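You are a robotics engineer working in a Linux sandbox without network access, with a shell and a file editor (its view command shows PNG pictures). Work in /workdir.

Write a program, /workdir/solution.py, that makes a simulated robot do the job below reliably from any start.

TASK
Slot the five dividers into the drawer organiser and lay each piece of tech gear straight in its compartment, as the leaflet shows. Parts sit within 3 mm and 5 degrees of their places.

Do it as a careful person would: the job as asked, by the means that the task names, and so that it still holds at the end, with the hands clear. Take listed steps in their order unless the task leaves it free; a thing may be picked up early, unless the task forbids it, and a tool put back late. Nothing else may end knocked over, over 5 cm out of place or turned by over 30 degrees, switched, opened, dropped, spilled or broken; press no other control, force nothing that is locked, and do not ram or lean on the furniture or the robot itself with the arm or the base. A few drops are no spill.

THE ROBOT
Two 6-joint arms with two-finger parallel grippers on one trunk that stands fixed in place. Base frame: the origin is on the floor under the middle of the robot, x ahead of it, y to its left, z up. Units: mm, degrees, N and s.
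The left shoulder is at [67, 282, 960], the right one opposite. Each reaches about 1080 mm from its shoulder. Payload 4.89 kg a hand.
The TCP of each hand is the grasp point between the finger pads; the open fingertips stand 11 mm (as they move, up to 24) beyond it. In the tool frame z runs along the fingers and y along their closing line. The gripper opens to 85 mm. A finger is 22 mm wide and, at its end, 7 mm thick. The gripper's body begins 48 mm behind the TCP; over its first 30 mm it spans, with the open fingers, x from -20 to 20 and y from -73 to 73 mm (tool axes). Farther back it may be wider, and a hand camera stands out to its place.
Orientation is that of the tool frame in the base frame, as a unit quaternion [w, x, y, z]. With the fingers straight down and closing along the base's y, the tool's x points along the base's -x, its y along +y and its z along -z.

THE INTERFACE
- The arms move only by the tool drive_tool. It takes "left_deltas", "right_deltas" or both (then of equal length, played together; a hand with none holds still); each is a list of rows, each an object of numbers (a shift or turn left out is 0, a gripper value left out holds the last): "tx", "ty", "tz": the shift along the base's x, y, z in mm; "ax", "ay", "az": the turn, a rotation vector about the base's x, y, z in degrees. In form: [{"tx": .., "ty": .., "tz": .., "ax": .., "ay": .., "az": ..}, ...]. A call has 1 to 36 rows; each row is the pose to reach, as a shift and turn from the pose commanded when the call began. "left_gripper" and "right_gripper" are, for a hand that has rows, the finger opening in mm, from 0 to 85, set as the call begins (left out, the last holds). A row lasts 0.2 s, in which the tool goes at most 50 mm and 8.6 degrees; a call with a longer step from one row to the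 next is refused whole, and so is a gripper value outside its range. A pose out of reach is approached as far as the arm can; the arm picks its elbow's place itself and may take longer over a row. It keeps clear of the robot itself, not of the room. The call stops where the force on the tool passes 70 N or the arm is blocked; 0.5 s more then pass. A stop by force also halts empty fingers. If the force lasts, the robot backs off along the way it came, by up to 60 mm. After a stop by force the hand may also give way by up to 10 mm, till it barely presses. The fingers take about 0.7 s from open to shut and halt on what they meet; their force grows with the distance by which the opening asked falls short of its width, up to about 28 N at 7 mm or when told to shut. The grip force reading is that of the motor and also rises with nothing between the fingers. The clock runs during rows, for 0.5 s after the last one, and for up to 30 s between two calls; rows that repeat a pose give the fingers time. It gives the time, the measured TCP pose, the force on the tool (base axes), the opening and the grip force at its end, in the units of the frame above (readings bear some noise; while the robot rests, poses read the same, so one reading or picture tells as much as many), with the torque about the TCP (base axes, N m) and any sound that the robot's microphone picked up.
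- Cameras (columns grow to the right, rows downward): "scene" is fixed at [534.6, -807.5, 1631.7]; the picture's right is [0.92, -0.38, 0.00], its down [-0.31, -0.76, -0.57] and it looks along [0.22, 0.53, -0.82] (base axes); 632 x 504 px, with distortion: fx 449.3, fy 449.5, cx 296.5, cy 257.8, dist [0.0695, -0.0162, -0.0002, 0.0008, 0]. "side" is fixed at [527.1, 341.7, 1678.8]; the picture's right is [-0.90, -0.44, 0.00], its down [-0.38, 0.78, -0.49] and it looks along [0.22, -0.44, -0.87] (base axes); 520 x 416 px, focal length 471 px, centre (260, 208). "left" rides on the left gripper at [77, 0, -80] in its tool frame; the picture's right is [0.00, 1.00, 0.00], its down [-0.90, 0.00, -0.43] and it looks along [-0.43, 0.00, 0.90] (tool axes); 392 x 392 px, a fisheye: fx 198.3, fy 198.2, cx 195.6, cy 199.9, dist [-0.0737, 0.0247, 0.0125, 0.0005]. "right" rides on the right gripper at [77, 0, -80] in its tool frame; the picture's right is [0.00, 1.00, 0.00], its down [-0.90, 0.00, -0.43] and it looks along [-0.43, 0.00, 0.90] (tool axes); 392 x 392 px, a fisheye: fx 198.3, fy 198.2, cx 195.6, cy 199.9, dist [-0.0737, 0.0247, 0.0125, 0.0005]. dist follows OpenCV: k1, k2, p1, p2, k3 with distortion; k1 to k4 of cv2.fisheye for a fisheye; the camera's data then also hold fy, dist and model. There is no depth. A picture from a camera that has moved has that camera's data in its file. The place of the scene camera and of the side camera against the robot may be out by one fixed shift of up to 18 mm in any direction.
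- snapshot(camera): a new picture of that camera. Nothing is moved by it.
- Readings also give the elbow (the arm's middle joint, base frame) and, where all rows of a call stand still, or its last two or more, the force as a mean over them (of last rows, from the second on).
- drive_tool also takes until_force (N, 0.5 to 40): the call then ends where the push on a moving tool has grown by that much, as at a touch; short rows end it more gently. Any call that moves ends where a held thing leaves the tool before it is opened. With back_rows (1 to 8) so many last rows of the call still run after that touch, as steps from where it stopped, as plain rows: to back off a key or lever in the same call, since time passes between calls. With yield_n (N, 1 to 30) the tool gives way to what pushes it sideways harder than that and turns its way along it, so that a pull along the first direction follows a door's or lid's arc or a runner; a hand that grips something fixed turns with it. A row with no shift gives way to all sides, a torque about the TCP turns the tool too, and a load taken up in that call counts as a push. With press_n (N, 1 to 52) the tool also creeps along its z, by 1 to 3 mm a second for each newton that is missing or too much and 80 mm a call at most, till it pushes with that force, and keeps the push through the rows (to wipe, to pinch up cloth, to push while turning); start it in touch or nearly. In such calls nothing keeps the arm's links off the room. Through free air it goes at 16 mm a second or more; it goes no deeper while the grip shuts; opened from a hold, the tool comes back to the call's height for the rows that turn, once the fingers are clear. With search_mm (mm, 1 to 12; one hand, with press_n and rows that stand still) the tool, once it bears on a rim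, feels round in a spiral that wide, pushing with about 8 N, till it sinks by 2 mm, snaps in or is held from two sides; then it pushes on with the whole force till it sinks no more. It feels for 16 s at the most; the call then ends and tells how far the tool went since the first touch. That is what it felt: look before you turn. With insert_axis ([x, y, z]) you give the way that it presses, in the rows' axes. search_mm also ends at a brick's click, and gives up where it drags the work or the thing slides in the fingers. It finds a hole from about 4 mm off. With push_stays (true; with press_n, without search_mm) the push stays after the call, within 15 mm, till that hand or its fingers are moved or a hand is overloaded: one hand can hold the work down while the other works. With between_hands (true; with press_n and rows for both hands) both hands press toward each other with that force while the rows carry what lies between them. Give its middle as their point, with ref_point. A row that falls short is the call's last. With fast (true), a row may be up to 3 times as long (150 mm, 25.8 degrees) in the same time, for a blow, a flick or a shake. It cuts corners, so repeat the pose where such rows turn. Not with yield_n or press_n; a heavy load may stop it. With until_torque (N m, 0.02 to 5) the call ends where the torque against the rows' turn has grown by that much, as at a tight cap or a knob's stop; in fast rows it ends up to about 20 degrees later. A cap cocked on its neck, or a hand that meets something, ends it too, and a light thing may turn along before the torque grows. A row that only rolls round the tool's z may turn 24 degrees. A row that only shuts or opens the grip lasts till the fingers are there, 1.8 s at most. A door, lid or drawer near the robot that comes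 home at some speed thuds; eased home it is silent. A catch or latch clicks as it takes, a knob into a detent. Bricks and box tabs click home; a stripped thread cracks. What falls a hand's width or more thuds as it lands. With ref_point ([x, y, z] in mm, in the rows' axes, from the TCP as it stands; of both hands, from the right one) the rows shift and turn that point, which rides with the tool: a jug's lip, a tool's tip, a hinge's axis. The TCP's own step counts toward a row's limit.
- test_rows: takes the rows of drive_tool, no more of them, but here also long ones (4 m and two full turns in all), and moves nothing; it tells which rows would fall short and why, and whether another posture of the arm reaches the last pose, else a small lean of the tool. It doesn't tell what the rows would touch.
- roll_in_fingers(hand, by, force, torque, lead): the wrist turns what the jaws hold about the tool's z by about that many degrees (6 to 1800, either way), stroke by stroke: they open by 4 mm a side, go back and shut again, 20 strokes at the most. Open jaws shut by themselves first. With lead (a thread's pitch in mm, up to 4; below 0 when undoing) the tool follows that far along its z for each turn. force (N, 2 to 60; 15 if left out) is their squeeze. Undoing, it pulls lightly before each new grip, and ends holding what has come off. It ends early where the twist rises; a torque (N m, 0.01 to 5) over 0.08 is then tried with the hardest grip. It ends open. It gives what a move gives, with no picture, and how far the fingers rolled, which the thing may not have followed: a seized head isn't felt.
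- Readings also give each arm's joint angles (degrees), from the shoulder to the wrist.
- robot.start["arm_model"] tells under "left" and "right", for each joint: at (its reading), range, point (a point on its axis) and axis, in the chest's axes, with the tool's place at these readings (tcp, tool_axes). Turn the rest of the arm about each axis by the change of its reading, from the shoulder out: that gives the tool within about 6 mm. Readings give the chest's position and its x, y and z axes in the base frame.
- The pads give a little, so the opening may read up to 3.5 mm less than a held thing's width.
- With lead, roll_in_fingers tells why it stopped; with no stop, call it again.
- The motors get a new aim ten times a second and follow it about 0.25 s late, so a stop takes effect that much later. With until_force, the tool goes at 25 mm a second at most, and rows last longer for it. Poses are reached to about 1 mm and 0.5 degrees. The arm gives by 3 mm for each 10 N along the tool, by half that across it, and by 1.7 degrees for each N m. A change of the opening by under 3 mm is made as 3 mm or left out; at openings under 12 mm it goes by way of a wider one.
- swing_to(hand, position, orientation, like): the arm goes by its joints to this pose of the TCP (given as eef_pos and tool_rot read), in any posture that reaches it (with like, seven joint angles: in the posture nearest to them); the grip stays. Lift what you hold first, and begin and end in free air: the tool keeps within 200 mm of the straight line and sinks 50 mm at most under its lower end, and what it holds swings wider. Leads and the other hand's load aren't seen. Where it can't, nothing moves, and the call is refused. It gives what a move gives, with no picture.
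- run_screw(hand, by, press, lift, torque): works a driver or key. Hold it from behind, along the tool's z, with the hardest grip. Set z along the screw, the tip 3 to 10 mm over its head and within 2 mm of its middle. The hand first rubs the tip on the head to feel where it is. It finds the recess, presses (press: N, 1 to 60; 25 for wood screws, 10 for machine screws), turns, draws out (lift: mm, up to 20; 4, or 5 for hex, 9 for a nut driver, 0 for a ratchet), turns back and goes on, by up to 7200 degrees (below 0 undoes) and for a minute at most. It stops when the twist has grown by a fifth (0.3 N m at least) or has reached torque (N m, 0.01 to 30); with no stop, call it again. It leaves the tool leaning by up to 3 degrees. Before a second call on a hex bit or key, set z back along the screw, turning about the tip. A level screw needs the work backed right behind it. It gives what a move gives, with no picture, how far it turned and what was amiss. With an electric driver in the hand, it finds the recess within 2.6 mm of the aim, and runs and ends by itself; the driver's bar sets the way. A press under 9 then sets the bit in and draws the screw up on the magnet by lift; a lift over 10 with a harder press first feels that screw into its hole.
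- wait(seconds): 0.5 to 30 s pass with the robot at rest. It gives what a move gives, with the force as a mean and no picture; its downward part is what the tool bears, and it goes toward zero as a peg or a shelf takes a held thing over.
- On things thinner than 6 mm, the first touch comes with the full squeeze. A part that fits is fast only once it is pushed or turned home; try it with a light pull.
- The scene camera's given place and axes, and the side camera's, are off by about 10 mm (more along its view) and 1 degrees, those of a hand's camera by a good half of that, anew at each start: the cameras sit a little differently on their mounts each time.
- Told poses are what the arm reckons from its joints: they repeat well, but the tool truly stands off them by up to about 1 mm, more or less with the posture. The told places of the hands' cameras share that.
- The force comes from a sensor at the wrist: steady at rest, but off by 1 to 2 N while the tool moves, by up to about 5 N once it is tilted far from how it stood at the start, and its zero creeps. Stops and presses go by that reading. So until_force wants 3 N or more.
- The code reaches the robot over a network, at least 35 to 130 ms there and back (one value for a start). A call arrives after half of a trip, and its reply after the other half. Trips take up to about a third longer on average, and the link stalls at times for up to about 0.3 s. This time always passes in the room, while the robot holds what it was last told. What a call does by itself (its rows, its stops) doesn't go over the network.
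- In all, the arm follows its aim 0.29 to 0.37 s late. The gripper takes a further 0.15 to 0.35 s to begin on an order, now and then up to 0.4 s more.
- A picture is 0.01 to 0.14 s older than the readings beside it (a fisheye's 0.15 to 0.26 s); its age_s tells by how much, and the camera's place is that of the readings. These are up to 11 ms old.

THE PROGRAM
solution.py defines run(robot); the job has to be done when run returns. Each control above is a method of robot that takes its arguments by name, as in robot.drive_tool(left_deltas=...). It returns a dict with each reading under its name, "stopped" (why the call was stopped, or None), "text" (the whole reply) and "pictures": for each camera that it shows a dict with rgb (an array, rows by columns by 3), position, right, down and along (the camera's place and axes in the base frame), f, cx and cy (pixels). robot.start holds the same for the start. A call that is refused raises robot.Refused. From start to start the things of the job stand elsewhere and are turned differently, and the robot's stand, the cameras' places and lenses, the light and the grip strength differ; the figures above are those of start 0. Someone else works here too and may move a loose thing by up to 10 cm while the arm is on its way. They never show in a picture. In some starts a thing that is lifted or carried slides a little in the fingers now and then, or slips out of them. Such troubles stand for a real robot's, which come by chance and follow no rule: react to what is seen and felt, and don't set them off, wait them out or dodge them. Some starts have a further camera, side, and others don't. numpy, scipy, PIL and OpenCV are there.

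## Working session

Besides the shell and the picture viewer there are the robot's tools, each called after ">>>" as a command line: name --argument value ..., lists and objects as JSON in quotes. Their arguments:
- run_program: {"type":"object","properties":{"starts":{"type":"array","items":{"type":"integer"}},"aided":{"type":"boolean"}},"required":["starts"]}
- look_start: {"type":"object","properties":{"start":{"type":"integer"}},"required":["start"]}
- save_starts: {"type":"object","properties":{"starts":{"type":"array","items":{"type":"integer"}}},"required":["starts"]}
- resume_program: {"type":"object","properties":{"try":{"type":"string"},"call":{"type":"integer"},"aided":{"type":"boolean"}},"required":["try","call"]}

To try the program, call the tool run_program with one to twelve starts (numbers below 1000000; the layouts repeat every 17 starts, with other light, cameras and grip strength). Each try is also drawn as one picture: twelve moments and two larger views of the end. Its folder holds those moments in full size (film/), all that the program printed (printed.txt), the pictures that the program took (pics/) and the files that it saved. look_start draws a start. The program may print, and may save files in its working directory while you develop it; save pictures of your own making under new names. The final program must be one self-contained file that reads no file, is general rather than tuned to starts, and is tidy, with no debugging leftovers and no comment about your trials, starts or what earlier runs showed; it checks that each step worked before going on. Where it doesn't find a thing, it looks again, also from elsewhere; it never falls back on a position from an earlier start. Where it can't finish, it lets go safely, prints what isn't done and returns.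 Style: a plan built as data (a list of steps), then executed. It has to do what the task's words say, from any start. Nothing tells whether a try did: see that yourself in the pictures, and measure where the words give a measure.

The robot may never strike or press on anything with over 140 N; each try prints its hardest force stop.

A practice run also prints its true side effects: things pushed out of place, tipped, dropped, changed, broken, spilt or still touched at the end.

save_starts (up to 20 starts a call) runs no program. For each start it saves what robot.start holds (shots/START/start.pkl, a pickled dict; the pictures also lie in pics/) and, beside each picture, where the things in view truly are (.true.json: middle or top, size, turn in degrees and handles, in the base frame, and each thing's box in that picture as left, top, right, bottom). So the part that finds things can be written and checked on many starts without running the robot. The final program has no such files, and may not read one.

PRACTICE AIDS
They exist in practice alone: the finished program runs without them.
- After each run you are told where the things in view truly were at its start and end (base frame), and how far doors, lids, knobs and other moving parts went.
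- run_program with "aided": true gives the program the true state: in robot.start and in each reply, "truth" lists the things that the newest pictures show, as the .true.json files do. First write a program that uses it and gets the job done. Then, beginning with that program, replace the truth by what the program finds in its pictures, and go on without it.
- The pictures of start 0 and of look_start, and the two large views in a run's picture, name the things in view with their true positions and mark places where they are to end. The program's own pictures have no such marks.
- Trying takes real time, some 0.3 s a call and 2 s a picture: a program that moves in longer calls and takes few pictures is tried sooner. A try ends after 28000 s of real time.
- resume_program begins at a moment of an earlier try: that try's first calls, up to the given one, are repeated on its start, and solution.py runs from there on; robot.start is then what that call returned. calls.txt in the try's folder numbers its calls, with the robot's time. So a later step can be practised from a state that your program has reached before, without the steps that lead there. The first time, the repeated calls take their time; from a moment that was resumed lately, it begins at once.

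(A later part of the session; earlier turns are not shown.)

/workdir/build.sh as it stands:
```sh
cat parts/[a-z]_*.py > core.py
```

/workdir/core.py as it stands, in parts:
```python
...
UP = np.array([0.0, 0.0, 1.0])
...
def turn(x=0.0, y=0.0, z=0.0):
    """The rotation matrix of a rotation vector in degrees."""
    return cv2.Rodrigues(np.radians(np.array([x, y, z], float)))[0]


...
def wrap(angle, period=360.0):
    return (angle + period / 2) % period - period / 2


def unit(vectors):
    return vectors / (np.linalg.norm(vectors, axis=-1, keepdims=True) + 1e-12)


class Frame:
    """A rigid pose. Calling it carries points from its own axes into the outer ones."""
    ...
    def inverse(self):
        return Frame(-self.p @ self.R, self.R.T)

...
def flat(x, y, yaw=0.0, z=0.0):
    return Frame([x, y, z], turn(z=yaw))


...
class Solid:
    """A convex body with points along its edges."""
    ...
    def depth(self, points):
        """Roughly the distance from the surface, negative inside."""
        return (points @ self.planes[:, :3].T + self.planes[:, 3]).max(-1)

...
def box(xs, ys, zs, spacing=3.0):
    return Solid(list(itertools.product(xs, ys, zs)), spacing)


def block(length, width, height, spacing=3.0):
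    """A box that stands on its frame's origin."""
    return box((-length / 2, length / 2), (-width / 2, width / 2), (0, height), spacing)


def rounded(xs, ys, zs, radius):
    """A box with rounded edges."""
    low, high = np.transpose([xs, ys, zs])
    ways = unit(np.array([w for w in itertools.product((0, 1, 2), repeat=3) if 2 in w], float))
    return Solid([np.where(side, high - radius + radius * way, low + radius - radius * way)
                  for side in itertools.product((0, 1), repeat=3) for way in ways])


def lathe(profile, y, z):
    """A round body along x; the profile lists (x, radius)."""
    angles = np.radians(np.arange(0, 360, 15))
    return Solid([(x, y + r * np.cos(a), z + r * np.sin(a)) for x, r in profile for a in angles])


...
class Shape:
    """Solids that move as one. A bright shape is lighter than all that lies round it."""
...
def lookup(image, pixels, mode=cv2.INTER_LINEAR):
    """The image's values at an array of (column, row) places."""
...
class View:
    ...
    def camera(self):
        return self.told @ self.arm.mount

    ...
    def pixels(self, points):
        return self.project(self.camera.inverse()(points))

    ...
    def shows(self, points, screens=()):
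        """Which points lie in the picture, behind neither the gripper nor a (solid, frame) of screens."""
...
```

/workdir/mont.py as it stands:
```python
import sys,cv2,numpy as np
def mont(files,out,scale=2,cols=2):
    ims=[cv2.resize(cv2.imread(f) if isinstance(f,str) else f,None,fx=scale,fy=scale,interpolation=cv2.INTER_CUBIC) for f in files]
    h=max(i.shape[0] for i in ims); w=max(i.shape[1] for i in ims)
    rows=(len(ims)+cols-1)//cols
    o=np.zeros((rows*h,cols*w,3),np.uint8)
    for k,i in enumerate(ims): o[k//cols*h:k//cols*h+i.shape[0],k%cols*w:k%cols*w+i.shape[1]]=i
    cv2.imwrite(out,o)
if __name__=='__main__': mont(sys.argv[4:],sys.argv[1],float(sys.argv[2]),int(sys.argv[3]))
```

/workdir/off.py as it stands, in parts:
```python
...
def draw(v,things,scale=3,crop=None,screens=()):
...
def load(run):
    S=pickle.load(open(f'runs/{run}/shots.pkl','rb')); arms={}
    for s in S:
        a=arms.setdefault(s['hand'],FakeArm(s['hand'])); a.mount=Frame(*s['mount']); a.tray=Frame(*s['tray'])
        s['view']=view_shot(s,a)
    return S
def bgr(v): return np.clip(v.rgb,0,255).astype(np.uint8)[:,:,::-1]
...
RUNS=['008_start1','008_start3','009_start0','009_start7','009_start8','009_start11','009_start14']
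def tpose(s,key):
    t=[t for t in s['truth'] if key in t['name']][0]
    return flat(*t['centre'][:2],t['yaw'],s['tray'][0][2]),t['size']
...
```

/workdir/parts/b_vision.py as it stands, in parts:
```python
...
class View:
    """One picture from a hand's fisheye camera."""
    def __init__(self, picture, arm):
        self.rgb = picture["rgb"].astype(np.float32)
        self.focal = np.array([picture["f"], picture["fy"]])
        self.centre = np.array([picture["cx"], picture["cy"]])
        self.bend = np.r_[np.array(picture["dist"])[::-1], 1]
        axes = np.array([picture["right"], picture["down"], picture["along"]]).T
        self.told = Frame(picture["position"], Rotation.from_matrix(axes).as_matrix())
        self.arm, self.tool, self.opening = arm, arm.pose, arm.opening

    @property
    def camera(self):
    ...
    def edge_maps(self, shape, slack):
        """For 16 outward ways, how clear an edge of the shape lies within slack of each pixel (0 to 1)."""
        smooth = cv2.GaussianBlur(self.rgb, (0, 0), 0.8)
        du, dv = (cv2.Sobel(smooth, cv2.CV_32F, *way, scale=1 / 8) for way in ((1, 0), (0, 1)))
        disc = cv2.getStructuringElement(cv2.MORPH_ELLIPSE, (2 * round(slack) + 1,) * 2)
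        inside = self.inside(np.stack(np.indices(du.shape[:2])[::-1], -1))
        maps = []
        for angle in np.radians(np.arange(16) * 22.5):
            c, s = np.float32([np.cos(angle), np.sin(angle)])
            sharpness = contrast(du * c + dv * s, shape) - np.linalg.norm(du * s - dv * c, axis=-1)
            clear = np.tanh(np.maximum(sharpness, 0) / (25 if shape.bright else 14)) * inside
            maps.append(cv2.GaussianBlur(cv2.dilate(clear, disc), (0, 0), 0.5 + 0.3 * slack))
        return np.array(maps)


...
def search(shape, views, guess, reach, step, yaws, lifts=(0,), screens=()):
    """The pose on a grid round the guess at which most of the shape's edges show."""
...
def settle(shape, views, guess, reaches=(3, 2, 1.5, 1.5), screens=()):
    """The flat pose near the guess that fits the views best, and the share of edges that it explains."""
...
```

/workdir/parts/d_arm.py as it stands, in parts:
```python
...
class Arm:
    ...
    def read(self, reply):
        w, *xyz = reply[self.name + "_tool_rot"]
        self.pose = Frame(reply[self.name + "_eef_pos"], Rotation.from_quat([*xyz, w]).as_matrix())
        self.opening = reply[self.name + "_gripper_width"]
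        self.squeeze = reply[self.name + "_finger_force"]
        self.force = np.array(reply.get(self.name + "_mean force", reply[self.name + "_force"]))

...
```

View /workdir/v/a.png

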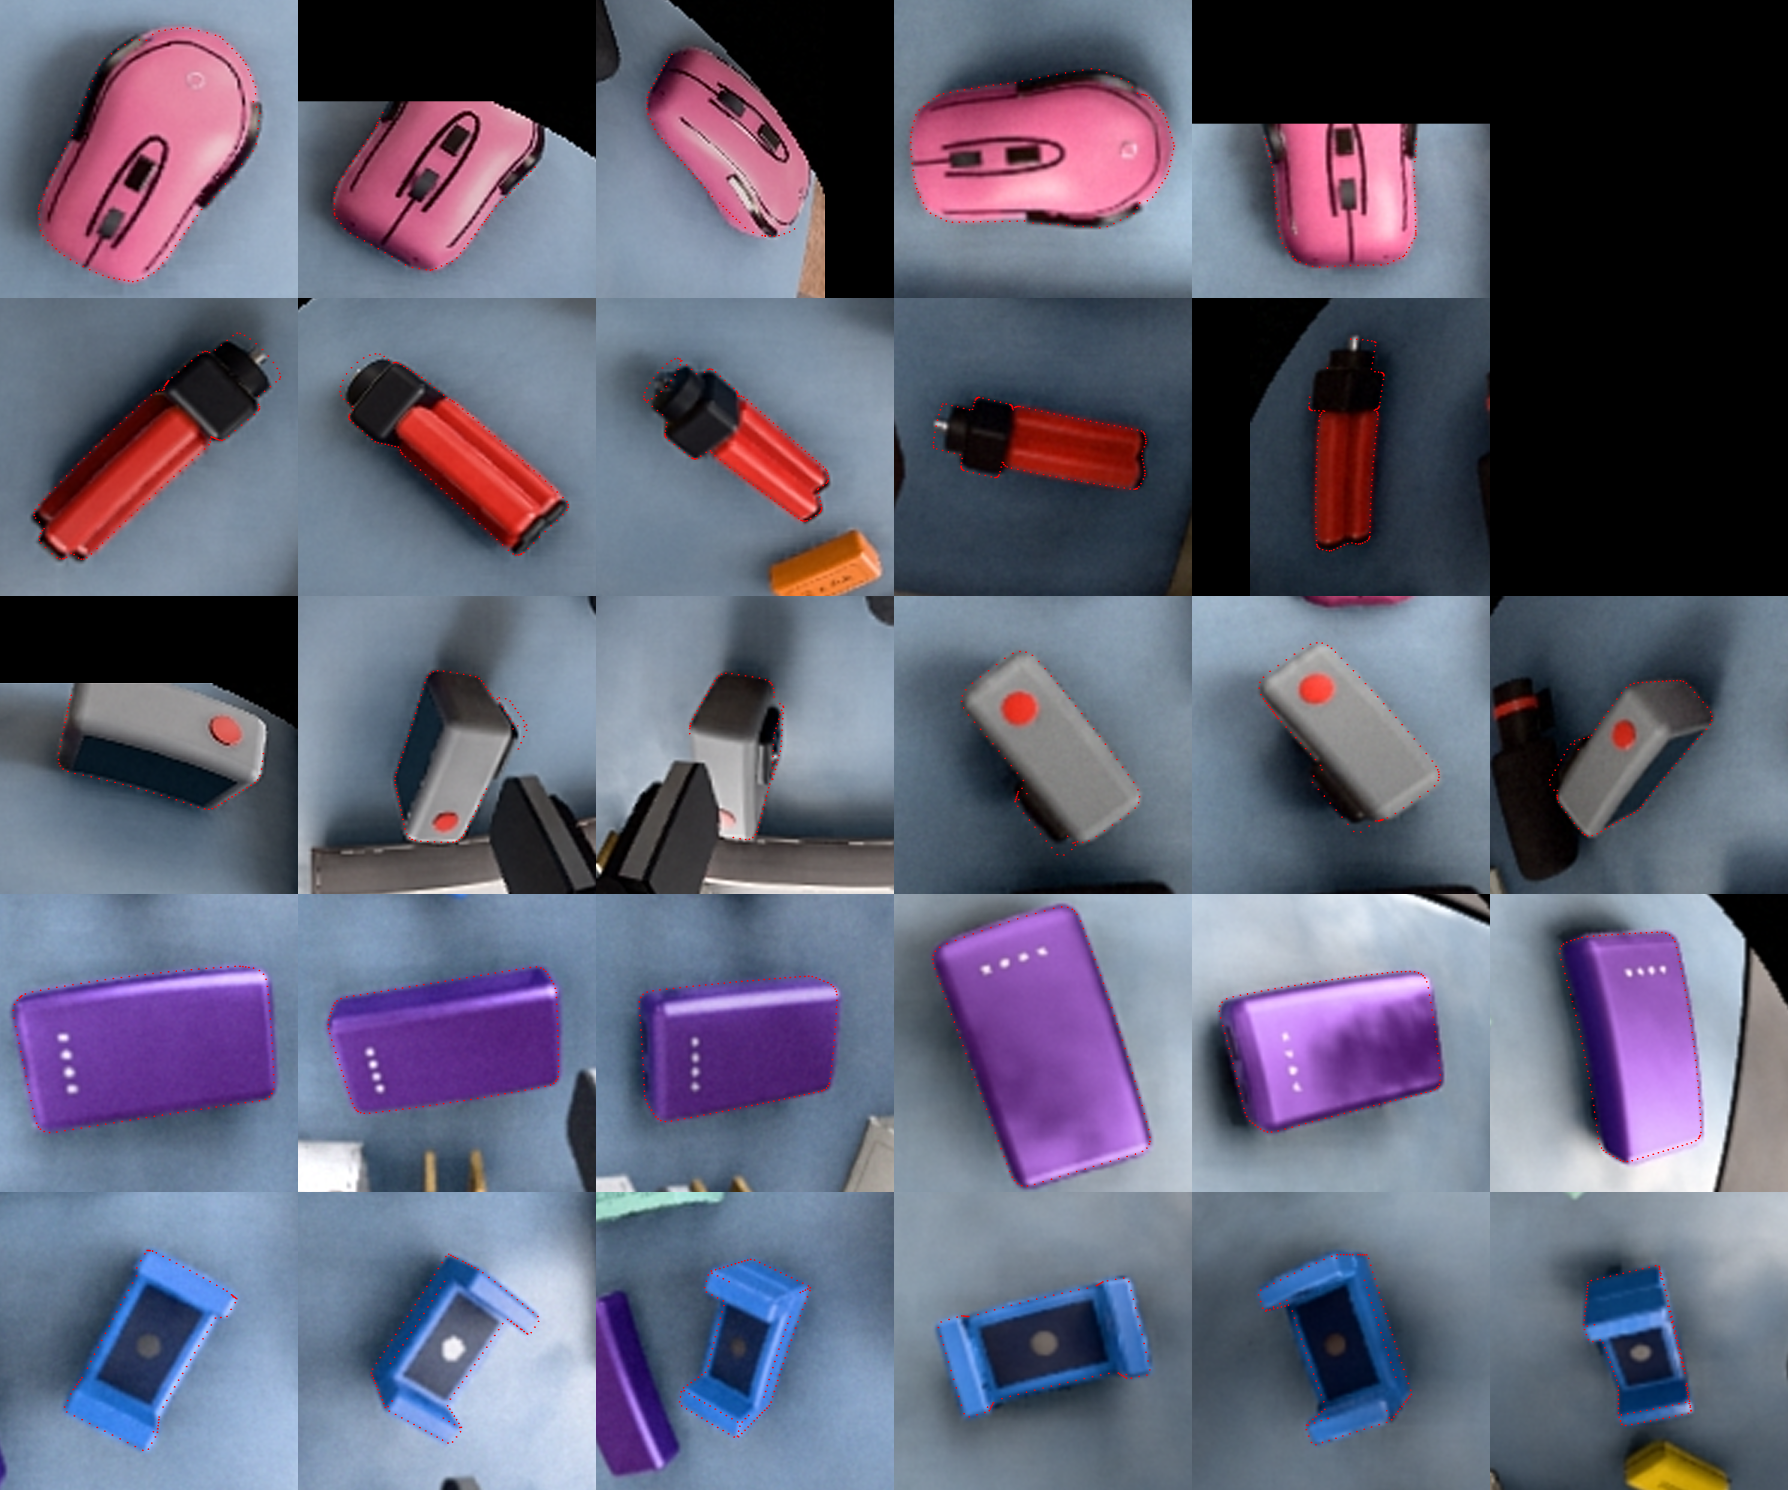

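```bash
cd /workdir
cat > t4.py <<'E'
from off import *
D={r:load(r) for r in RUNS}
SW={'mouse':((-30,-10),(-12,12),28),'shotgun':((-10,35),(-8,8),32),'tripod':((-35,10),(-5,5),23),'camera':((-3,22),(-3,9),42),'orange':((-22,22),(-10,10),20),
'green':((-38,38),(14,21),34),'white':((-40,40),(-9,9),24),'purple':((-35,22),(-15,15),24),'yellow':((-22,22),(-9,9),21),'clamp':((23,28),(-11,11),33)}
def table(v,c):
    g=np.mgrid[-110:111:10,-110:111:10].reshape(2,-1).T; P=np.c_[g+c[:2],np.full(len(g),c[2])]
    P=P[v.shows(P)]; return np.median(lookup(v.rgb,v.pixels(P)),0)
def feat(c,t):
    l=np.log((c+20)/(t+20)); return np.array([l[0]-l[1],l[2]-l[1],l.mean()])
for key,(xs,ys,z) in SW.items():
    F=[];raw=[]
    for r,S in D.items():
        if r=='008_start1' and key=='green': continue
        for s in S:
            f,_=tpose(s,key); v=s['view']
            P=f([(x,y,z) for x in np.linspace(*xs,6) for y in np.linspace(*ys,4)])
            if s['tag']=='rack' or not v.shows(P).all() or np.linalg.norm(v.camera.p-f.p)>380: continue
            c=np.median(lookup(v.rgb,v.pixels(P)),0); t=table(v,f.p); F.append(feat(c,t)); raw.append(np.r_[c,t])
    F=np.array(F); print(f'{key:8s}',len(F),*[np.percentile(F[:,k],[1,10,50,90,99]).round(2) for k in range(3)], np.median(raw,0).round())
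E
python3 t4.py
```

```text
mouse    53 [0.24 0.31 0.53 0.65 0.69] [-0.02  0.03  0.07  0.12  0.14] [0.03 0.08 0.16 0.26 0.31] [251. 151. 187. 144. 157. 180.]
shotgun  57 [0.09 0.11 0.13 0.21 0.26] [-0.15 -0.13 -0.07 -0.04 -0.02] [-1.04 -0.99 -0.87 -0.78 -0.63] [ 50.  48.  53. 128. 146. 174.]
tripod   56 [0.63 0.74 1.09 1.32 1.37] [-0.44 -0.26 -0.19 -0.13 -0.13] [-0.46 -0.42 -0.32 -0.18 -0.11] [230.  72.  67. 139. 157. 182.]
camera   45 [0.03 0.06 0.09 0.13 0.14] [-0.12 -0.11 -0.1  -0.08 -0.07] [-0.1  -0.01  0.11  0.18  0.3 ] [156. 156. 158. 119. 132. 150.]
orange   52 [0.18 0.37 0.6  0.67 0.68] [-1.35 -1.   -0.57 -0.32 -0.21] [-0.34 -0.26 -0.1   0.01  0.06] [240. 142.  84. 138. 159. 182.]
green    48 [-0.15 -0.12 -0.09 -0.04 -0.01] [-0.22 -0.2  -0.17 -0.15 -0.13] [0.02 0.09 0.13 0.24 0.32] [184. 242. 230. 156. 192. 221.]
white    48 [0.06 0.07 0.13 0.19 0.23] [-0.16 -0.15 -0.13 -0.09 -0.07] [0.09 0.11 0.19 0.32 0.36] [247. 249. 249. 171. 194. 224.]
purple   59 [0.18 0.3  0.49 0.68 0.75] [0.06 0.24 0.53 0.71 0.79] [-0.53 -0.46 -0.2  -0.01  0.09] [142.  92. 209. 152. 173. 212.]
yellow   50 [0.08 0.1  0.23 0.31 0.33] [-2.01 -1.83 -0.5  -0.27 -0.19] [-0.13 -0.06 -0.02  0.05  0.13] [244. 226. 145. 167. 193. 225.]
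clamp    53 [-0.48 -0.43 -0.17 -0.06 -0.01] [0.04 0.13 0.24 0.34 0.35] [-0.2  -0.17 -0.11  0.03  0.08] [110. 163. 241. 152. 178. 213.]
```

```bash
cd /workdir; python3 - <<'E'
s=open('t4.py').read()
s=s.replace("l=np.log((c+20)/(t+20)); return np.array([l[0]-l[1],l[2]-l[1],l.mean()])","l=(c+10)/(t+10); m=l.mean(); return np.array([(l[0]-l[1])/m,(l[2]-l[1])/m,0.5*np.log(m)])")
s=s.replace("*[np.percentile(F[:,k],[1,10,50,90,99]).round(2) for k in range(3)], np.median(raw,0).round())","np.median(F,0).round(2),'t',np.percentile(F@np.median(F,0)/np.sum(np.median(F,0)**2),[1,10,90,99]).round(2),'ang',np.percentile(np.degrees(np.arccos(np.clip(unit(F)@unit(np.median(F,0)),-1,1))),[50,90,99]).round())")
s+="""
for hand,P in (('right',[753,-680,765]),('left',[662,201,775])):
    for s in D['008_start3']:
        v=s['view']
        if s['hand']==hand and s['tag']=='survey':
            g=np.mgrid[-10:11:4,-10:11:4].reshape(2,-1).T
            print(feat(np.median(lookup(v.rgb,v.pixels(np.c_[g,0*g[:,0]]+P)),0),table(v,np.r_[P[:2],740])).round(2))
"""
open('t4.py','w').write(s)
E
python3 t4.py
```

```text
mouse    53 [0.58 0.06 0.1 ] t [0.45 0.58 1.25 1.31] ang [ 4.  7. 16.]
shotgun  57 [ 0.15 -0.07 -0.47] t [0.77 0.89 1.21 1.42] ang [ 5. 10. 14.]
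tripod   56 [ 1.33 -0.11 -0.07] t [0.56 0.67 1.24 1.31] ang [1. 4. 6.]
camera   45 [ 0.1  -0.1   0.06] t [0.64 0.78 1.22 1.31] ang [17. 32. 42.]
orange   52 [ 0.77 -0.4   0.  ] t [0.35 0.59 1.25 1.37] ang [ 4.  9. 22.]
green    48 [-0.09 -0.18  0.07] t [0.61 0.81 1.28 1.39] ang [ 8. 19. 24.]
white    48 [ 0.14 -0.13  0.1 ] t [0.67 0.81 1.2  1.29] ang [ 9. 25. 26.]
purple   59 [ 0.46  0.52 -0.09] t [0.24 0.54 1.35 1.48] ang [ 4. 12. 38.]
yellow   50 [ 0.28 -0.43  0.03] t [0.39 0.53 2.23 2.34] ang [ 4. 11. 13.]
clamp    53 [-0.17  0.27 -0.05] t [0.15 0.5  1.72 1.86] ang [12. 18. 58.]
[-1.   -0.16 -0.07]
[-0.9  -0.15 -0.06]
[-0.95 -0.16 -0.07]
[ 0.15 -0.12  0.1 ]
[ 0.13 -0.11  0.1 ]
[ 0.16 -0.13  0.1 ]
```

```bash
cd /workdir; cat > parts/c_things.py <<'E'

# ---------------------------------------------------------------- the things of the job
# The organiser's frame lies under its middle, with x away from the robot and y to the left.
# Every loose thing's frame lies under its middle too, with x along its length.

FLOOR, RIM = 4.0, 34.0
TRAY = Shape([block(240, 364, RIM, 5)], bright=True)
TRAY_WALLS = [box(xs, ys, (0, RIM)) for side in (-1, 1)
              for xs, ys in (((116 * side, 120 * side), (-182, 182)), ((-120, 120), (178 * side, 182 * side)))]
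CALIBRATION_VIEWS = [(-150, 20, 0, 250), (-75, 0, 0, 320), (0, 0, -110, 230), (0, -20, 110, 230),
                     (0, -60, 0, 330), (75, 0, 0, 320), (150, 20, 0, 250)]


@dataclass(eq=False)
class Thing:
    """A part to be moved. pose is where it was last seen, place where it belongs in the organiser."""
    name: str
    size: tuple
    shape: Shape
    place: Frame
    tint: tuple = None      # its top's colour against the table's, see View.tints
    mark: tuple = None      # a line that tells its ends apart: middle, half its run, step aside, colour weights
    period: int = 180       # the turn after which it lies as the leaflet shows again
    grip: tuple = None      # where the fingers take it: x, y, width there, height of the fingertips
    play: float = 12        # how far along it the fingers may be from there
    soft: bool = False
    pose: Frame = None
    done: bool = False

    def __post_init__(self):
        self.grip = self.grip or (0, 0, self.size[1], 5)
        self.bulk = block(*self.size, spacing=5)


def cell(row, column, yaw):
    """A compartment's middle; rows count from the far one, columns from the left."""
    return flat((75, 0, -75)[row], (122, 32, -32, -122)[column], yaw, FLOOR)


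def pebble(length, width, height, radius):
    return rounded((-length / 2, length / 2), (-width / 2, width / 2), (0, height), radius)


def loft(stations):
    """A domed body along x; the stations list (x, half width, height)."""
    section = ((0.95, 0), (1, 0.23), (0.95, 0.6), (0.7, 0.87), (0.3, 1))
    return Solid([(x, side * half * y, height * z) for x, half, height in stations
                  for side in (-1, 1) for y, z in section])


def gear():
    """The twelve pieces, in the order of the leaflet's steps 4 and 5."""
    mouse = [loft([(-47.5, 1, 7), (-44, 12, 13), (-36, 19.5, 27), (-22, 23.5, 30.5), (-6, 25, 31)]),
             loft([(-6, 25, 31), (15, 25, 24.5), (36, 24.5, 19.5), (44, 20, 15.5), (47.5, 13, 10)]),
             Solid([(x, side * y, z) for x, y in ((-31, 23), (-19, 28), (7, 25.5))
                    for side in (-1, 1) for z in (12, 16)])]
    clamp = [block(59, 31, 12.5), box((-29.5, -21.5), (-15.5, 15.5), (12.5, 33)),
             box((21.5, 29.5), (-15.5, 15.5), (12.5, 33)), box((-19.5, 19.5), (-11.5, 11.5), (12.5, 13))]
    tripod = [rounded((-49, 14), (-13, 13), (0, 11), 3), rounded((-49, 14), (-6, 6), (7, 25), 3),
              rounded((14, 32), (-13, 13), (0, 26), 2), lathe([(32, 10.5), (42.5, 10.5)], 0, 13)]
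    camera = [rounded((-30, 30), (-10, 16), (0, 42), 4.5), box((4, 26), (-16, -10), (17, 38))]
    microphone = [lathe([(-47, 10.2), (-17, 10.2)], 0, 17.5),
                  lathe([(-17, 15.5), (-15, 17.5), (38, 17.5), (44.3, 14.8), (47, 8.5)], 0, 17.5)]
    charger = [pebble(30, 30, 35.5, 3.5), box((-6, 6), (-2.3, 2.3), (35.5, 35.6))]
    return [
        Thing("green carton", (88, 50, 34), Shape([block(88, 50, 34)]), cell(0, 0, -90), (-0.09, -0.18, 0.07),
              grip=(0, 0, 50, 10), soft=True),
        Thing("white carton", (96, 30, 24), Shape([block(96, 30, 24)]), cell(1, 0, -90), (0.14, -0.13, 0.1),
              soft=True),
        Thing("mouse", (95, 56, 31), Shape(mouse), cell(2, 0, -90), (0.58, 0.06, 0.1),
              ((18, 0, 25), (14, 0, -3), (0, 11, -1), (-1, 0, 0)), 360, (-12, 0, 55, 6), play=4),
        Thing("battery case", (58, 33, 20), Shape([pebble(58, 33, 20.3, 3)]), cell(0, 1, 0), (0.77, -0.4, 0),
              grip=(0, 0, 33, 4), play=8),
        Thing("charger", (30, 30, 36), Shape(charger, inner_edges=True), cell(1, 1, -90), (0.14, -0.12, 0.1),
              ((0, 0, 35.5), (6, 0, 0), (0, 5, 0), (-1, 0, 0)), grip=(0, 0, 30, 12), play=0),
        Thing("phone clamp", (60, 32, 33), Shape(clamp, inner_edges=True), cell(2, 1, 0), (-0.15, 0.3, -0.14),
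              grip=(0, 0, 32, 3), play=8),
        Thing("card safe", (62, 32, 21), Shape([pebble(62, 32, 21, 6)]), cell(0, 2, 0), (0.28, -0.46, 0.03),
              grip=(0, 0, 32, 4), play=8),
        Thing("earbud case", (44, 32, 26), Shape([pebble(44, 32, 25.5, 8.5)]), cell(1, 2, -90), (-0.8, -0.16, -0.05),
              ((9, 0, 25.5), (0, 8, 0), (2.5, 0, 0), (0, -1, 0)), 360, play=3),
        Thing("action camera", (60, 32, 42), Shape(camera), cell(2, 2, 0), (0.1, -0.1, 0.05),
              ((-15, 3, 42), (0, 3, 0), (9, 0, 0), (1, -1, 0)), 360, (-11, 3, 26, 18), play=1),
        Thing("power bank", (92, 50, 24), Shape([pebble(91, 50, 23.5, 5.5)]), cell(0, 3, -90), (0.46, 0.52, -0.09),
              ((30.5, 0, 24), (0, 10, 0), (5, 0, 0), (0, 1, 0)), 360, play=6),
        Thing("tripod", (98, 26, 26), Shape(tripod), cell(1, 3, -90), (1.2, -0.11, -0.1),
              ((22, 0, 25), (0, 4, 0), (14, 0, 0), (-1, 0, 0)), 360, (0, 0, 26, 2.5), play=8),
        Thing("microphone", (94, 35, 35), Shape(microphone), cell(2, 3, -90), (0.15, -0.07, -0.47),
              ((-36, 0, 27), (0, 5, 0), (7, 0, 0), (1, -1, 0)), 360, (4, 0, 35, 7), play=8),
    ]

E
python3 - <<'E'
s=open('/workdir/parts/b_vision.py').read()
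s=s.replace('''        self.arm, self.tool, self.opening = arm, arm.pose, arm.opening
''','''        self.arm, self.tool, self.opening = arm, arm.pose, arm.opening
        self.kept_maps = {}
''')
s=s.replace('''        smooth = cv2.GaussianBlur(self.rgb, (0, 0), 0.8)
''','''        slack = round(slack)
        if (shape.bright, slack) in self.kept_maps:
            return self.kept_maps[shape.bright, slack]
        smooth = cv2.GaussianBlur(self.rgb, (0, 0), 0.8)
''').replace("(2 * round(slack) + 1,)","(2 * slack + 1,)")
s=s.replace('''        return np.array(maps)
''','''        return self.kept_maps.setdefault((shape.bright, slack), np.array(maps))

    def tints(self, points):
        """The points' colours against the table's: red less green, blue less green, and lightness."""
        spots = np.array([(x, y, 0) for x in range(-100, 300, 12) for y in range(-500, 500, 12) if abs(y) > 200])
        spots = self.arm.tray(spots)
        near = np.linalg.norm(spots - self.camera.p, axis=1)
        spots = spots[np.argsort(near + 1000 * ~self.shows(spots))[:500]]
        table = np.median(lookup(self.rgb, self.pixels(spots)), axis=0)
        red, green, blue = np.moveaxis((lookup(self.rgb, self.pixels(points)) + 10) / (table + 10), -1, 0)
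        mean = (red + green + blue) / 3
        return np.stack([(red - green) / mean, (blue - green) / mean, np.log(mean) / 2], -1)
''')
open('/workdir/parts/b_vision.py','w').write(s)
E
cat > parts/e_finding.py <<'E'

# ---------------------------------------------------------------- finding the gear

MAP_STEP = 3.0


def likeness(tints, tint):
    """How like a tint the tints are, from 0 to 1."""
    strength = np.linalg.norm(tint)
    along = tints @ unit(np.array(tint))
    aside = np.linalg.norm(tints, axis=-1) ** 2 - along ** 2
    return np.tanh(1.3 * np.maximum(along, 0) / strength) * np.exp(-aside / (0.06 + 0.3 * np.abs(along)) ** 2)


def blobs(thing, grid, tints, shown):
    """The poses on a map where a patch has the thing's colour and size, with how well it does."""
    match = (likeness(tints, thing.tint) * shown).sum(0) / np.maximum(shown.sum(0), 1)
    offsets = np.moveaxis(np.mgrid[-22:23, -22:23], 0, -1) * MAP_STEP
    yaws, responses = range(0, 180, 15), []
    for yaw in yaws:
        beyond = (np.abs(offsets @ turn(z=yaw)[:2, :2]) - np.array(thing.size[:2]) / 2).max(-1)
        core, ring = beyond < -3, (beyond > 7) & (beyond < 15)
        responses.append(cv2.filter2D(match, -1, core / core.sum() - ring / ring.sum()))
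    best, which = np.max(responses, 0), np.argmax(responses, 0)
    peaks = np.argwhere((best == cv2.dilate(best, np.ones((17, 17)))) & (best > max(0.08, 0.35 * best.max())))
    peaks = sorted(map(tuple, peaks), key=lambda peak: -best[peak])[:5]
    return [(best[peak], Frame(grid[peak], turn(z=yaws[which[peak]]))) for peak in peaks]


def mark_strength(thing, views, pose):
    """How clearly the thing's mark shows where this pose would have it."""
    middle, run, aside, weights = map(np.array, thing.mark)
    lines = middle + np.linspace(-1, 1, 9)[:, None] * run + np.array([0, -1, 1])[:, None, None] * aside
    total = 0.0
    for view in views:
        if view.shows(pose(lines[0])).all():
            line, *sides = (lookup(view.rgb, view.pixels(pose(lines))) @ weights).mean(1)
            total += line - np.mean(sides)
    return total


def pinpoint(thing, views, guess, reach, yaws, screens=()):
    """The thing's pose near a guess, the right way round, and the share of its edges that bear it out."""
    pose = settle(thing.shape, views, search(thing.shape, views, guess, reach, 3, yaws, screens=screens),
                  screens=screens)
    if not thing.mark:
        return pose
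    other = pose[0] @ flat(0, 0, thing.period / 2)
    other = settle(thing.shape, views, search(thing.shape, views, other, 8, 2, (0,), screens=screens),
                   screens=screens)
    return max(pose, other, key=lambda found: mark_strength(thing, views, found[0]) / len(views) + 60 * found[1])


def candidates(things, views, centre, reach):
    """(merit, thing, pose) for whatever looks like one of the things within reach (x, y) of the centre."""
    xs, ys = (np.arange(-r, r, MAP_STEP) for r in reach)
    grid = centre + np.stack(np.meshgrid(xs, ys, [0], indexing="ij"), -1)[:, :, 0]
    tops = grid + 27 * UP
    tints = np.array([view.tints(tops) for view in views])
    shown = np.array([view.shows(tops) for view in views])
    found = []
    for thing in things:
        squat = thing.size[0] < 1.5 * thing.size[1]
        yaws = range(-90, 90, 6) if squat else [yaw + flip for yaw in range(-15, 16, 5)
                                                for flip in range(0, thing.period, 180)]
        for response, guess in blobs(thing, grid, tints, shown):
            pose, share = pinpoint(thing, views, guess, 15, yaws)
            if share > 0.5:
                found.append((share + 0.5 * response, thing, pose))
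    return found


def assign(found):
    """Gives each thing its best candidate that no other thing has a better claim to."""
    poses = {}
    for _, thing, pose in sorted(found, key=lambda candidate: -candidate[0]):
        taken = any(other.bulk.depth(there.inverse()(pose.p + 10 * UP)) < 8 for other, there in poses.items())
        if thing not in poses and not taken:
            poses[thing] = pose
    return poses

E
sh build.sh
cat > t5.py <<'E'
from off import *
import sys
KEY={'green carton':'green','white carton':'white','mouse':'mouse','battery case':'orange','phone clamp':'clamp','card safe':'yellow','action camera':'camera','power bank':'purple','tripod':'tripod','microphone':'shotgun'}
G=gear()
for r in sys.argv[1:] or RUNS:
    S=load(r); found=[]; t=time.time()
    for hand,side in (('right',-1),('left',1)):
        V=[s['view'] for s in S if s['hand']==hand and s['tag']=='survey']
        found+=candidates(G,V,V[0].arm.tray([110,side*370,0]),(270,210))
    P=assign(found); out=[]
    for g in G:
        ms=sorted([round(m,2) for m,th,p in found if th is g],reverse=True)
        if g not in P: out.append(f'{g.name}:MISSING{ms}'); continue
        if g.name in KEY:
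            f,_=tpose(S[0],KEY[g.name]); d=f.inverse()@P[g]; e=np.linalg.norm(d.p[:2]-([3,0] if g.name=='tripod' else 0)); y=wrap(d.yaw,g.period)
            out.append(f"{g.name[:6]}{list(map(float,ms[:2]))}"+(f' ERR{e:.0f},{y:.0f}' if e>3 or abs(y)>3 else ''))
        else: out.append(f"{g.name[:6]}{list(map(float,ms[:2]))}@{P[g].p[0]:.0f},{P[g].p[1]:.0f},{P[g].yaw:.0f}")
    print(r,round(time.time()-t),' '.join(out),flush=True)
E
python3 t5.py
```

```text
008_start1 7 green carton:MISSING[] white [0.9, 0.89] mouse[1.06, 0.66] batter[1.34, 0.87] charge[1.0, 1.0]@1015,-401,5 phone clamp:MISSING[] card s[1.19, 0.82] earbud[1.26]@630,-665,31 action[1.06, 1.05] ERR327,-73 power [1.2] tripod[1.05, 0.67] microp[1.18, 0.69]
008_start3 6 green [1.27] white [1.19, 1.01] mouse[1.12] batter[1.42, 0.69] charge[1.27, 1.09]@663,201,48 phone [0.98] card s[1.28, 0.78] earbud[1.28]@753,-680,117 action[1.14, 1.01] power [1.18] tripod[1.15, 0.8] microp[1.28, 0.65]
009_start0 6 green [1.17] white [0.98, 0.79] mouse[1.12] batter[1.37, 0.8] charge[1.06, 1.02]@722,-760,1 phone [1.03] card s[1.15, 0.85] earbud[1.18]@692,-586,41 action[1.04, 0.97] ERR180,165 power [1.3] tripod[1.15, 0.71] microp[1.25, 0.73]
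009_start7 6 green [1.22] white [1.33, 0.99] mouse[1.07] batter[1.14, 0.88] charge[1.3, 1.04]@690,64,148 phone [0.98] card s[1.38, 0.87] earbud[1.09]@950,-483,173 action[1.11, 1.1] ERR241,-7 power [1.19] tripod[0.94, 0.63] microp[1.2]
009_start8 7 green [1.21] white [1.16, 0.93] mouse[1.08, 0.66] batter[1.34, 0.79] charge[1.26, 1.06]@757,111,-153 phone [1.02] card s[1.33, 0.95] earbud[1.22]@763,-478,51 action[1.2, 1.13] ERR706,-163 power [1.16] tripod[1.12, 0.78] microp[1.28, 0.72]
009_start11 6 green [1.08] white [1.21, 0.96] mouse[1.08] batter[1.39, 0.82] charge[1.35, 1.01]@810,176,99 phone clamp:MISSING[] card s[1.29, 0.77] earbud[1.25]@720,-360,-80 action[0.98, 0.95] ERR470,177 power [1.19] tripod[1.17] microp[1.28, 0.7]
009_start14 5 green [1.25] white [1.37, 0.96] mouse[1.14] batter[1.34, 0.66] charge[1.26, 1.19]@774,170,-134 phone [1.04] card s[1.35, 0.83] earbud[1.31]@930,-580,12 action[1.07, 1.03] ERR572,57 power [1.22] tripod[1.11] microp[1.25, 0.75]
```

```bash
cd /workdir; cat >> off.py <<'E'
KEY={'green carton':'green','white carton':'white','mouse':'mouse','battery case':'orange','phone clamp':'clamp','card safe':'yellow','action camera':'camera','power bank':'purple','tripod':'tripod','microphone':'shotgun'}
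E
cat > t6.py <<'E'
from off import *
G={g.name:g for g in gear()}; ims=[]
for r,n in (('008_start1','action camera'),('009_start0','action camera'),('009_start7','action camera'),('009_start8','action camera'),('009_start11','action camera'),('009_start14','action camera'),('008_start1','charger'),('009_start0','charger')):
    S=load(r); found=[]
    for hand,side in (('right',-1),('left',1)):
        V=[s['view'] for s in S if s['hand']==hand and s['tag']=='survey']
        found+=[(m,p,V) for m,th,p in candidates([G[n]],V,V[0].arm.tray([110,side*370,0]),(270,210))]
    found.sort(key=lambda t:-t[0])
    print(r,n,[(round(m,2),p.p[:2].round().tolist(),round(mark_strength(G[n],V,p))) for m,p,V in found])
    m,p,V=found[0]; v=min(V,key=lambda v:np.linalg.norm(v.camera.p-p.p)); ims.append(draw(v,[(G[n].shape,p)],4,(p.p,40)))
for r,n in (('008_start1','green carton'),('008_start1','phone clamp'),('009_start11','phone clamp')):
    S=load(r); V=[s['view'] for s in S if s['hand']=='left' and s['tag']=='survey']; f,_=tpose(S[0],KEY[n])
    print(r,n,[v.tints(f([[0,0,27],[25,0,30],[0,18,30]])).round(2).tolist() for v in V[:2]],settle(G[n].shape,V,f)[1])
    ims.append(draw(V[1],[(G[n].shape,f)],4,(f.p,40)))
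mont(ims,'v/a.png',1,4)
E
python3 t6.py
```

```text
008_start1 action camera [(np.float64(1.06), [790.0, -758.0], 6), (np.float64(1.05), [1017.0, -25.0], 0), (np.float64(0.88), [816.0, -352.0], 1), (np.float64(0.85), [668.0, -354.0], -1), (np.float64(0.79), [1039.0, -393.0], 0)]
009_start0 action camera [(np.float64(1.04), [1024.0, -392.0], 0), (np.float64(0.97), [1030.0, -27.0], 0), (np.float64(0.95), [863.0, -471.0], 421), (np.float64(0.94), [736.0, -756.0], 0), (np.float64(0.87), [823.0, -42.0], -1), (np.float64(0.84), [756.0, -756.0], 2), (np.float64(0.79), [568.0, 32.0], 3), (np.float64(0.7), [551.0, -482.0], 0)]
009_start7 action camera [(np.float64(1.11), [790.0, -705.0], 2), (np.float64(1.1), [1009.0, 21.0], 0), (np.float64(1.07), [887.0, 71.0], 3), (np.float64(1.04), [912.0, 72.0], 13), (np.float64(0.93), [801.0, -343.0], 0), (np.float64(0.79), [624.0, -366.0], 0), (np.float64(0.77), [967.0, -540.0], 265), (np.float64(0.69), [1005.0, -336.0], 0)]
009_start8 action camera [(np.float64(1.2), [1011.0, -12.0], -2), (np.float64(1.13), [669.0, -630.0], 236), (np.float64(1.08), [759.0, -756.0], -2), (np.float64(1.0), [1017.0, -369.0], 1), (np.float64(0.96), [629.0, -51.0], 0), (np.float64(0.89), [833.0, -364.0], 0), (np.float64(0.81), [654.0, -398.0], 0)]
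009_start11 action camera [(np.float64(0.98), [1010.0, 72.0], 0), (np.float64(0.95), [794.0, -661.0], 0), (np.float64(0.95), [1010.0, -287.0], 12), (np.float64(0.87), [640.0, 97.0], 1), (np.float64(0.87), [807.0, -251.0], -1), (np.float64(0.84), [652.0, -230.0], 0), (np.float64(0.84), [737.0, -654.0], 0), (np.float64(0.79), [813.0, 95.0], 3)]
009_start14 action camera [(np.float64(1.07), [1010.0, -30.0], 0), (np.float64(1.03), [1029.0, -398.0], 0), (np.float64(1.0), [788.0, -756.0], 0), (np.float64(0.98), [704.0, -514.0], 372), (np.float64(0.9), [637.0, -363.0], 1), (np.float64(0.88), [812.0, -47.0], 0), (np.float64(0.85), [800.0, -372.0], 0), (np.float64(0.82), [652.0, -44.0], 0)]
008_start1 charger [(np.float64(1.0), [1015.0, -401.0], 21), (np.float64(1.0), [722.0, -760.0], 2), (np.float64(0.86), [746.0, -762.0], -14), (np.float64(0.85), [828.0, -347.0], 0), (np.float64(0.79), [1013.0, -20.0], 0), (np.float64(0.79), [844.0, 71.0], 1), (np.float64(0.66), [827.0, -27.0], 14), (np.float64(0.65), [897.0, 38.0], 1), (np.float64(0.64), [637.0, 44.0], 1)]
009_start0 charger [(np.float64(1.06), [722.0, -760.0], -4), (np.float64(1.02), [887.0, 201.0], 465), (np.float64(0.99), [1015.0, -401.0], 21), (np.float64(0.89), [838.0, -42.0], 1), (np.float64(0.86), [1014.0, -21.0], 0), (np.float64(0.85), [1013.0, -400.0], 18)]
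008_start1 green carton [[[0.10000000149011612, -0.019999999552965164, 0.019999999552965164], [0.09000000357627869, -0.009999999776482582, 0.019999999552965164], [0.09000000357627869, -0.009999999776482582, 0.019999999552965164]], [[0.10999999940395355, -0.05000000074505806, 0.03999999910593033], [0.10999999940395355, -0.05000000074505806, 0.03999999910593033], [0.019999999552965164, -0.05000000074505806, 0.019999999552965164]]] 0.7226760478707869
008_start1 phone clamp [[[-0.11999999731779099, 0.5, -0.3499999940395355], [-0.17000000178813934, 0.30000001192092896, -0.10999999940395355], [-0.029999999329447746, 0.15000000596046448, -0.05000000074505806]], [[0.07999999821186066, 0.11999999731779099, -0.18000000715255737], [-0.1599999964237213, 0.23999999463558197, -0.10000000149011612], [-0.029999999329447746, 0.14000000059604645, -0.10000000149011612]]] 0.7793173540528106
009_start11 phone clamp [[[-0.07999999821186066, 0.2199999988079071, -0.3499999940395355], [-0.27000001072883606, 0.4000000059604645, -0.15000000596046448], [-0.009999999776482582, 0.029999999329447746, -0.14000000059604645]], [[-0.019999999552965164, 0.23999999463558197, -0.5], [-0.30000001192092896, 0.4000000059604645, -0.11999999731779099], [-0.0, 0.019999999552965164, -0.12999999523162842]]] 0.7167592371669838
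```

View /workdir/v/a.png

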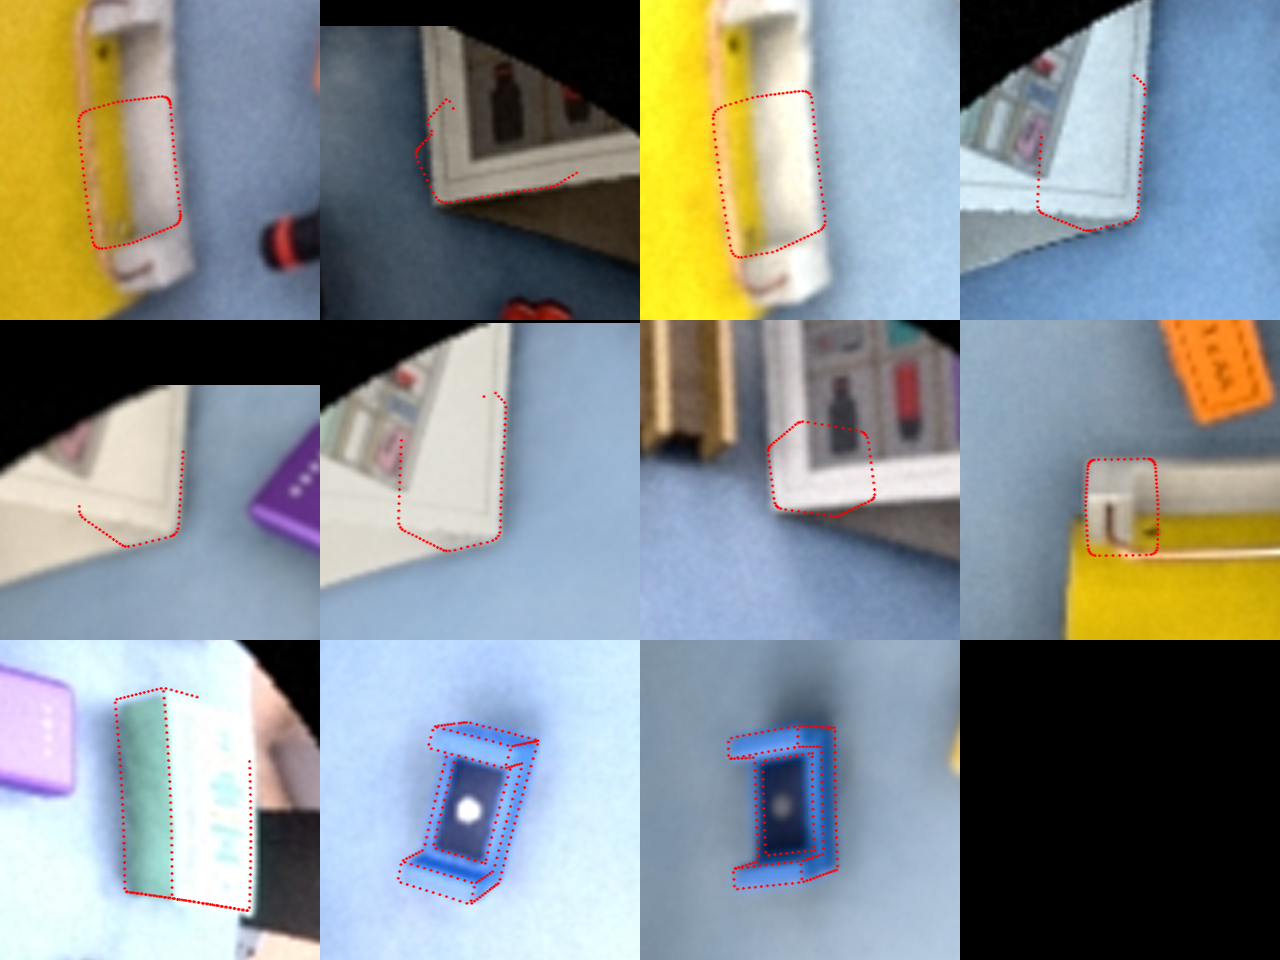

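```bash
cd /workdir; cat > parts/e_finding.py <<'E'

# ---------------------------------------------------------------- finding the gear

MAP_STEP = 3.0


def likeness(tints, tint):
    """How like a tint the tints are, from 0 to 1; with no tint, how unlike the table's."""
    if tint is None:
        return np.tanh(np.linalg.norm(tints[..., :2], axis=-1) / 0.12)
    strength = np.linalg.norm(tint)
    along = tints @ unit(np.array(tint))
    aside = np.linalg.norm(tints, axis=-1) ** 2 - along ** 2
    return np.tanh(1.3 * np.maximum(along, 0) / strength) * np.exp(-aside / (0.06 + 0.3 * np.abs(along)) ** 2)


def blobs(thing, grid, match, most):
    """The poses on a map where a matching patch of the thing's size stands alone, with how well it does."""
    offsets = np.moveaxis(np.mgrid[-22:23, -22:23], 0, -1) * MAP_STEP
    yaws, responses = range(0, 180, 15), []
    for yaw in yaws:
        local = offsets @ turn(z=yaw)[:2, :2]
        beyond = np.concatenate([local, -local], -1) - np.tile(thing.size[:2], 2) / 2
        gap, side = beyond.max(-1), beyond.argmax(-1)
        core, *bands = (cv2.filter2D(match, -1, area / area.sum()) for area in
                        [gap < -3] + [(gap > 8) & (gap < 17) & (side == k) for k in range(4)])
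        responses.append(core - (np.max(bands, 0) + np.mean(bands, 0)) / 2)
    best, which = np.max(responses, 0), np.argmax(responses, 0)
    peaks = np.argwhere((best == cv2.dilate(best, np.ones((17, 17)))) & (best > max(0.04, 0.2 * best.max())))
    peaks = sorted(map(tuple, peaks), key=lambda peak: -best[peak])[:most]
    return [(best[peak], Frame(grid[peak], turn(z=yaws[which[peak]]))) for peak in peaks]


def mark_strength(thing, views, pose):
    """How clearly the thing's mark shows where this pose would have it, from -1 to 1."""
    middle, run, aside, weights = map(np.array, thing.mark)
    lines = middle + np.linspace(-1, 1, 9)[:, None] * run + np.array([0, -1, 1])[:, None, None] * aside
    levels = [lookup(view.rgb, view.pixels(pose(lines))).mean(1) @ weights
              for view in views if view.shows(pose(lines[0])).all()]
    return np.tanh(np.sum(np.reshape(levels, (-1, 3)) @ [1, -0.5, -0.5]) / max(len(levels), 1) / 25)


def pinpoint(thing, views, guess, reach, yaws, screens=()):
    """The thing's pose near a guess, the right way round, and how well the views bear it out (0 to 1)."""
    def fit(start, *grid):
        return settle(thing.shape, views, search(thing.shape, views, start, *grid, screens=screens), screens=screens)

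    pose, share = fit(guess, reach, 3, yaws)
    if not thing.mark:
        return pose, share
    ways = [(pose, share), fit(pose @ flat(0, 0, thing.period / 2), 8, 2, (0,))]
    ways = [(pose, share * (0.6 + 0.4 * mark_strength(thing, views, pose))) for pose, share in ways]
    return max(ways, key=lambda way: way[1])


def candidates(things, views, centre, reach, by_colour=True):
    """(merit, thing, pose) for whatever looks like one of the things within reach (x, y) of the centre."""
    xs, ys = (np.arange(-r, r, MAP_STEP) for r in reach)
    grid = centre + np.stack(np.meshgrid(xs, ys, [0], indexing="ij"), -1)[:, :, 0]
    tints = np.array([view.tints(grid + 27 * UP) for view in views])
    shown = np.array([view.shows(grid + 27 * UP) for view in views])
    found = []
    for thing in things:
        match = (likeness(tints, thing.tint if by_colour else None) * shown).sum(0) / np.maximum(shown.sum(0), 1)
        sway = 24 if thing.size[0] > 80 else 90
        yaws = [yaw + flip for yaw in range(-sway, sway, 6) for flip in range(0, thing.period, 180)]
        for response, guess in blobs(thing, grid, match, 3 if by_colour else 9):
            pose, belief = pinpoint(thing, views, guess, 15, yaws)
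            if belief > 0.5:
                found.append((belief + 0.5 * response * by_colour, thing, pose))
    return found


def assign(found):
    """Gives each thing its best candidate that no other thing has a better claim to."""
    poses = {}
    for _, thing, pose in sorted(found, key=lambda candidate: -candidate[0]):
        taken = any(other.bulk.depth(there.inverse()(pose.p + 10 * UP)) < 8 for other, there in poses.items())
        if thing not in poses and not taken:
            poses[thing] = pose
    return poses

E
sh build.sh; python3 - <<'E'
s=open('/workdir/t5.py').read()
s=s.replace("    P=assign(found); out=[]","""    P=assign(found); miss=[g for g in G if g not in P]
    if miss:
        print('2nd pass',[g.name for g in miss])
        for hand,side in (('right',-1),('left',1)):
            V=[s['view'] for s in S if s['hand']==hand and s['tag']=='survey']
            found+=candidates(miss,V,V[0].arm.tray([110,side*370,0]),(270,210),False)
    P=assign(found); out=[]""").replace("for m,th,p in found if th is g],reverse=True)","for m,th,p in found if th is g and (g not in P or p is P[g] or np.linalg.norm(p.p-P[g].p)>15)],reverse=True)")
open('/workdir/t5.py','w').write(s)
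E
python3 t5.py
```

```text
2nd pass ['green carton', 'action camera']
008_start1 16 green [0.66, 0.56] ERR14,1 white [0.89, 0.87] mouse[1.07] batter[1.34, 0.85] charge[0.88]@1015,-401,5 phone [0.91] card s[1.18, 0.83] earbud[0.93]@630,-665,30 action[0.78] power [1.12] tripod[1.05, 0.67] microp[1.18]
008_start3 9 green [1.27] white [1.16, 0.94] mouse[1.12] batter[1.42, 0.84] charge[1.27, 0.81]@663,201,48 phone [0.98] card s[1.27, 0.82] earbud[1.17]@753,-680,117 action[1.14] power [0.95] ERR3,-5 tripod[1.15] microp[1.27]
2nd pass ['action camera']
009_start0 13 green [1.15] white [0.76, 0.74] ERR953,70 mouse[1.13] batter[1.36, 0.81] charge[0.89]@1015,-401,6 phone [1.03] card s[1.16, 0.82] earbud[1.03]@692,-586,42 action[0.76] power [1.26] tripod[1.15, 0.65] microp[1.23]
009_start7 10 green [1.21] white [1.33, 0.96] mouse[1.06] batter[1.14, 0.86] charge[1.3]@690,64,148 phone [0.99] card s[1.38, 0.85] earbud[0.89]@950,-483,173 action[0.77] ERR4,3 power [1.05] tripod[0.95] microp[1.2]
009_start8 10 green [1.19] white [1.14, 0.89] mouse[1.07] batter[1.34, 0.76] charge[1.25, 0.88]@757,111,-153 phone [1.0] card s[1.34, 0.94] earbud[1.16]@763,-478,51 action[1.1] power [1.09] tripod[1.12, 0.67] microp[1.27]
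2nd pass ['action camera']
009_start11 13 green [1.08] white [1.21, 0.86] mouse[1.07] batter[1.39, 0.82] charge[1.35, 0.88]@810,176,99 phone [0.9] card s[1.3, 0.85] earbud[1.19]@720,-360,-80 action[0.83, 0.56] power [1.14] tripod[1.18] microp[1.26]
009_start14 9 green [1.25] white [1.37, 0.93] mouse[1.14] ERR2,3 batter[1.34, 0.74] charge[1.23, 0.82]@774,170,46 phone [1.04] card s[1.34, 0.82] earbud[1.17]@930,-580,12 action[0.97, 0.75] power [1.15] tripod[1.12, 0.61] microp[1.26]
```

```bash
cd /workdir; cat > t6.py <<'E'
from off import *
G={g.name:g for g in gear()}; ims=[]
for r in ('009_start0','008_start1'):
    S=load(r); V=[s['view'] for s in S if s['hand']=='left' and s['tag']=='survey']
    ims+=[bgr(v) for v in V]
    c=V[0].arm.tray([110,370,0]); xs,ys=(np.arange(-r,r,3.) for r in (270,210))
    grid=c+np.stack(np.meshgrid(xs,ys,[0],indexing='ij'),-1)[:,:,0]
    T=np.array([v.tints(grid+27*UP) for v in V]); sh=np.array([v.shows(grid+27*UP) for v in V])
    m=(likeness(T,G['charger'].tint)*sh).sum(0)/np.maximum(sh.sum(0),1)
    ims.append(cv2.cvtColor(cv2.resize((m[::-1,::-1]*255).astype(np.uint8),None,fx=2.1,fy=2.1),cv2.COLOR_GRAY2BGR))
mont(ims,'v/a.png',1,4)
E
python3 t6.py
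```

```text
(no output)
```

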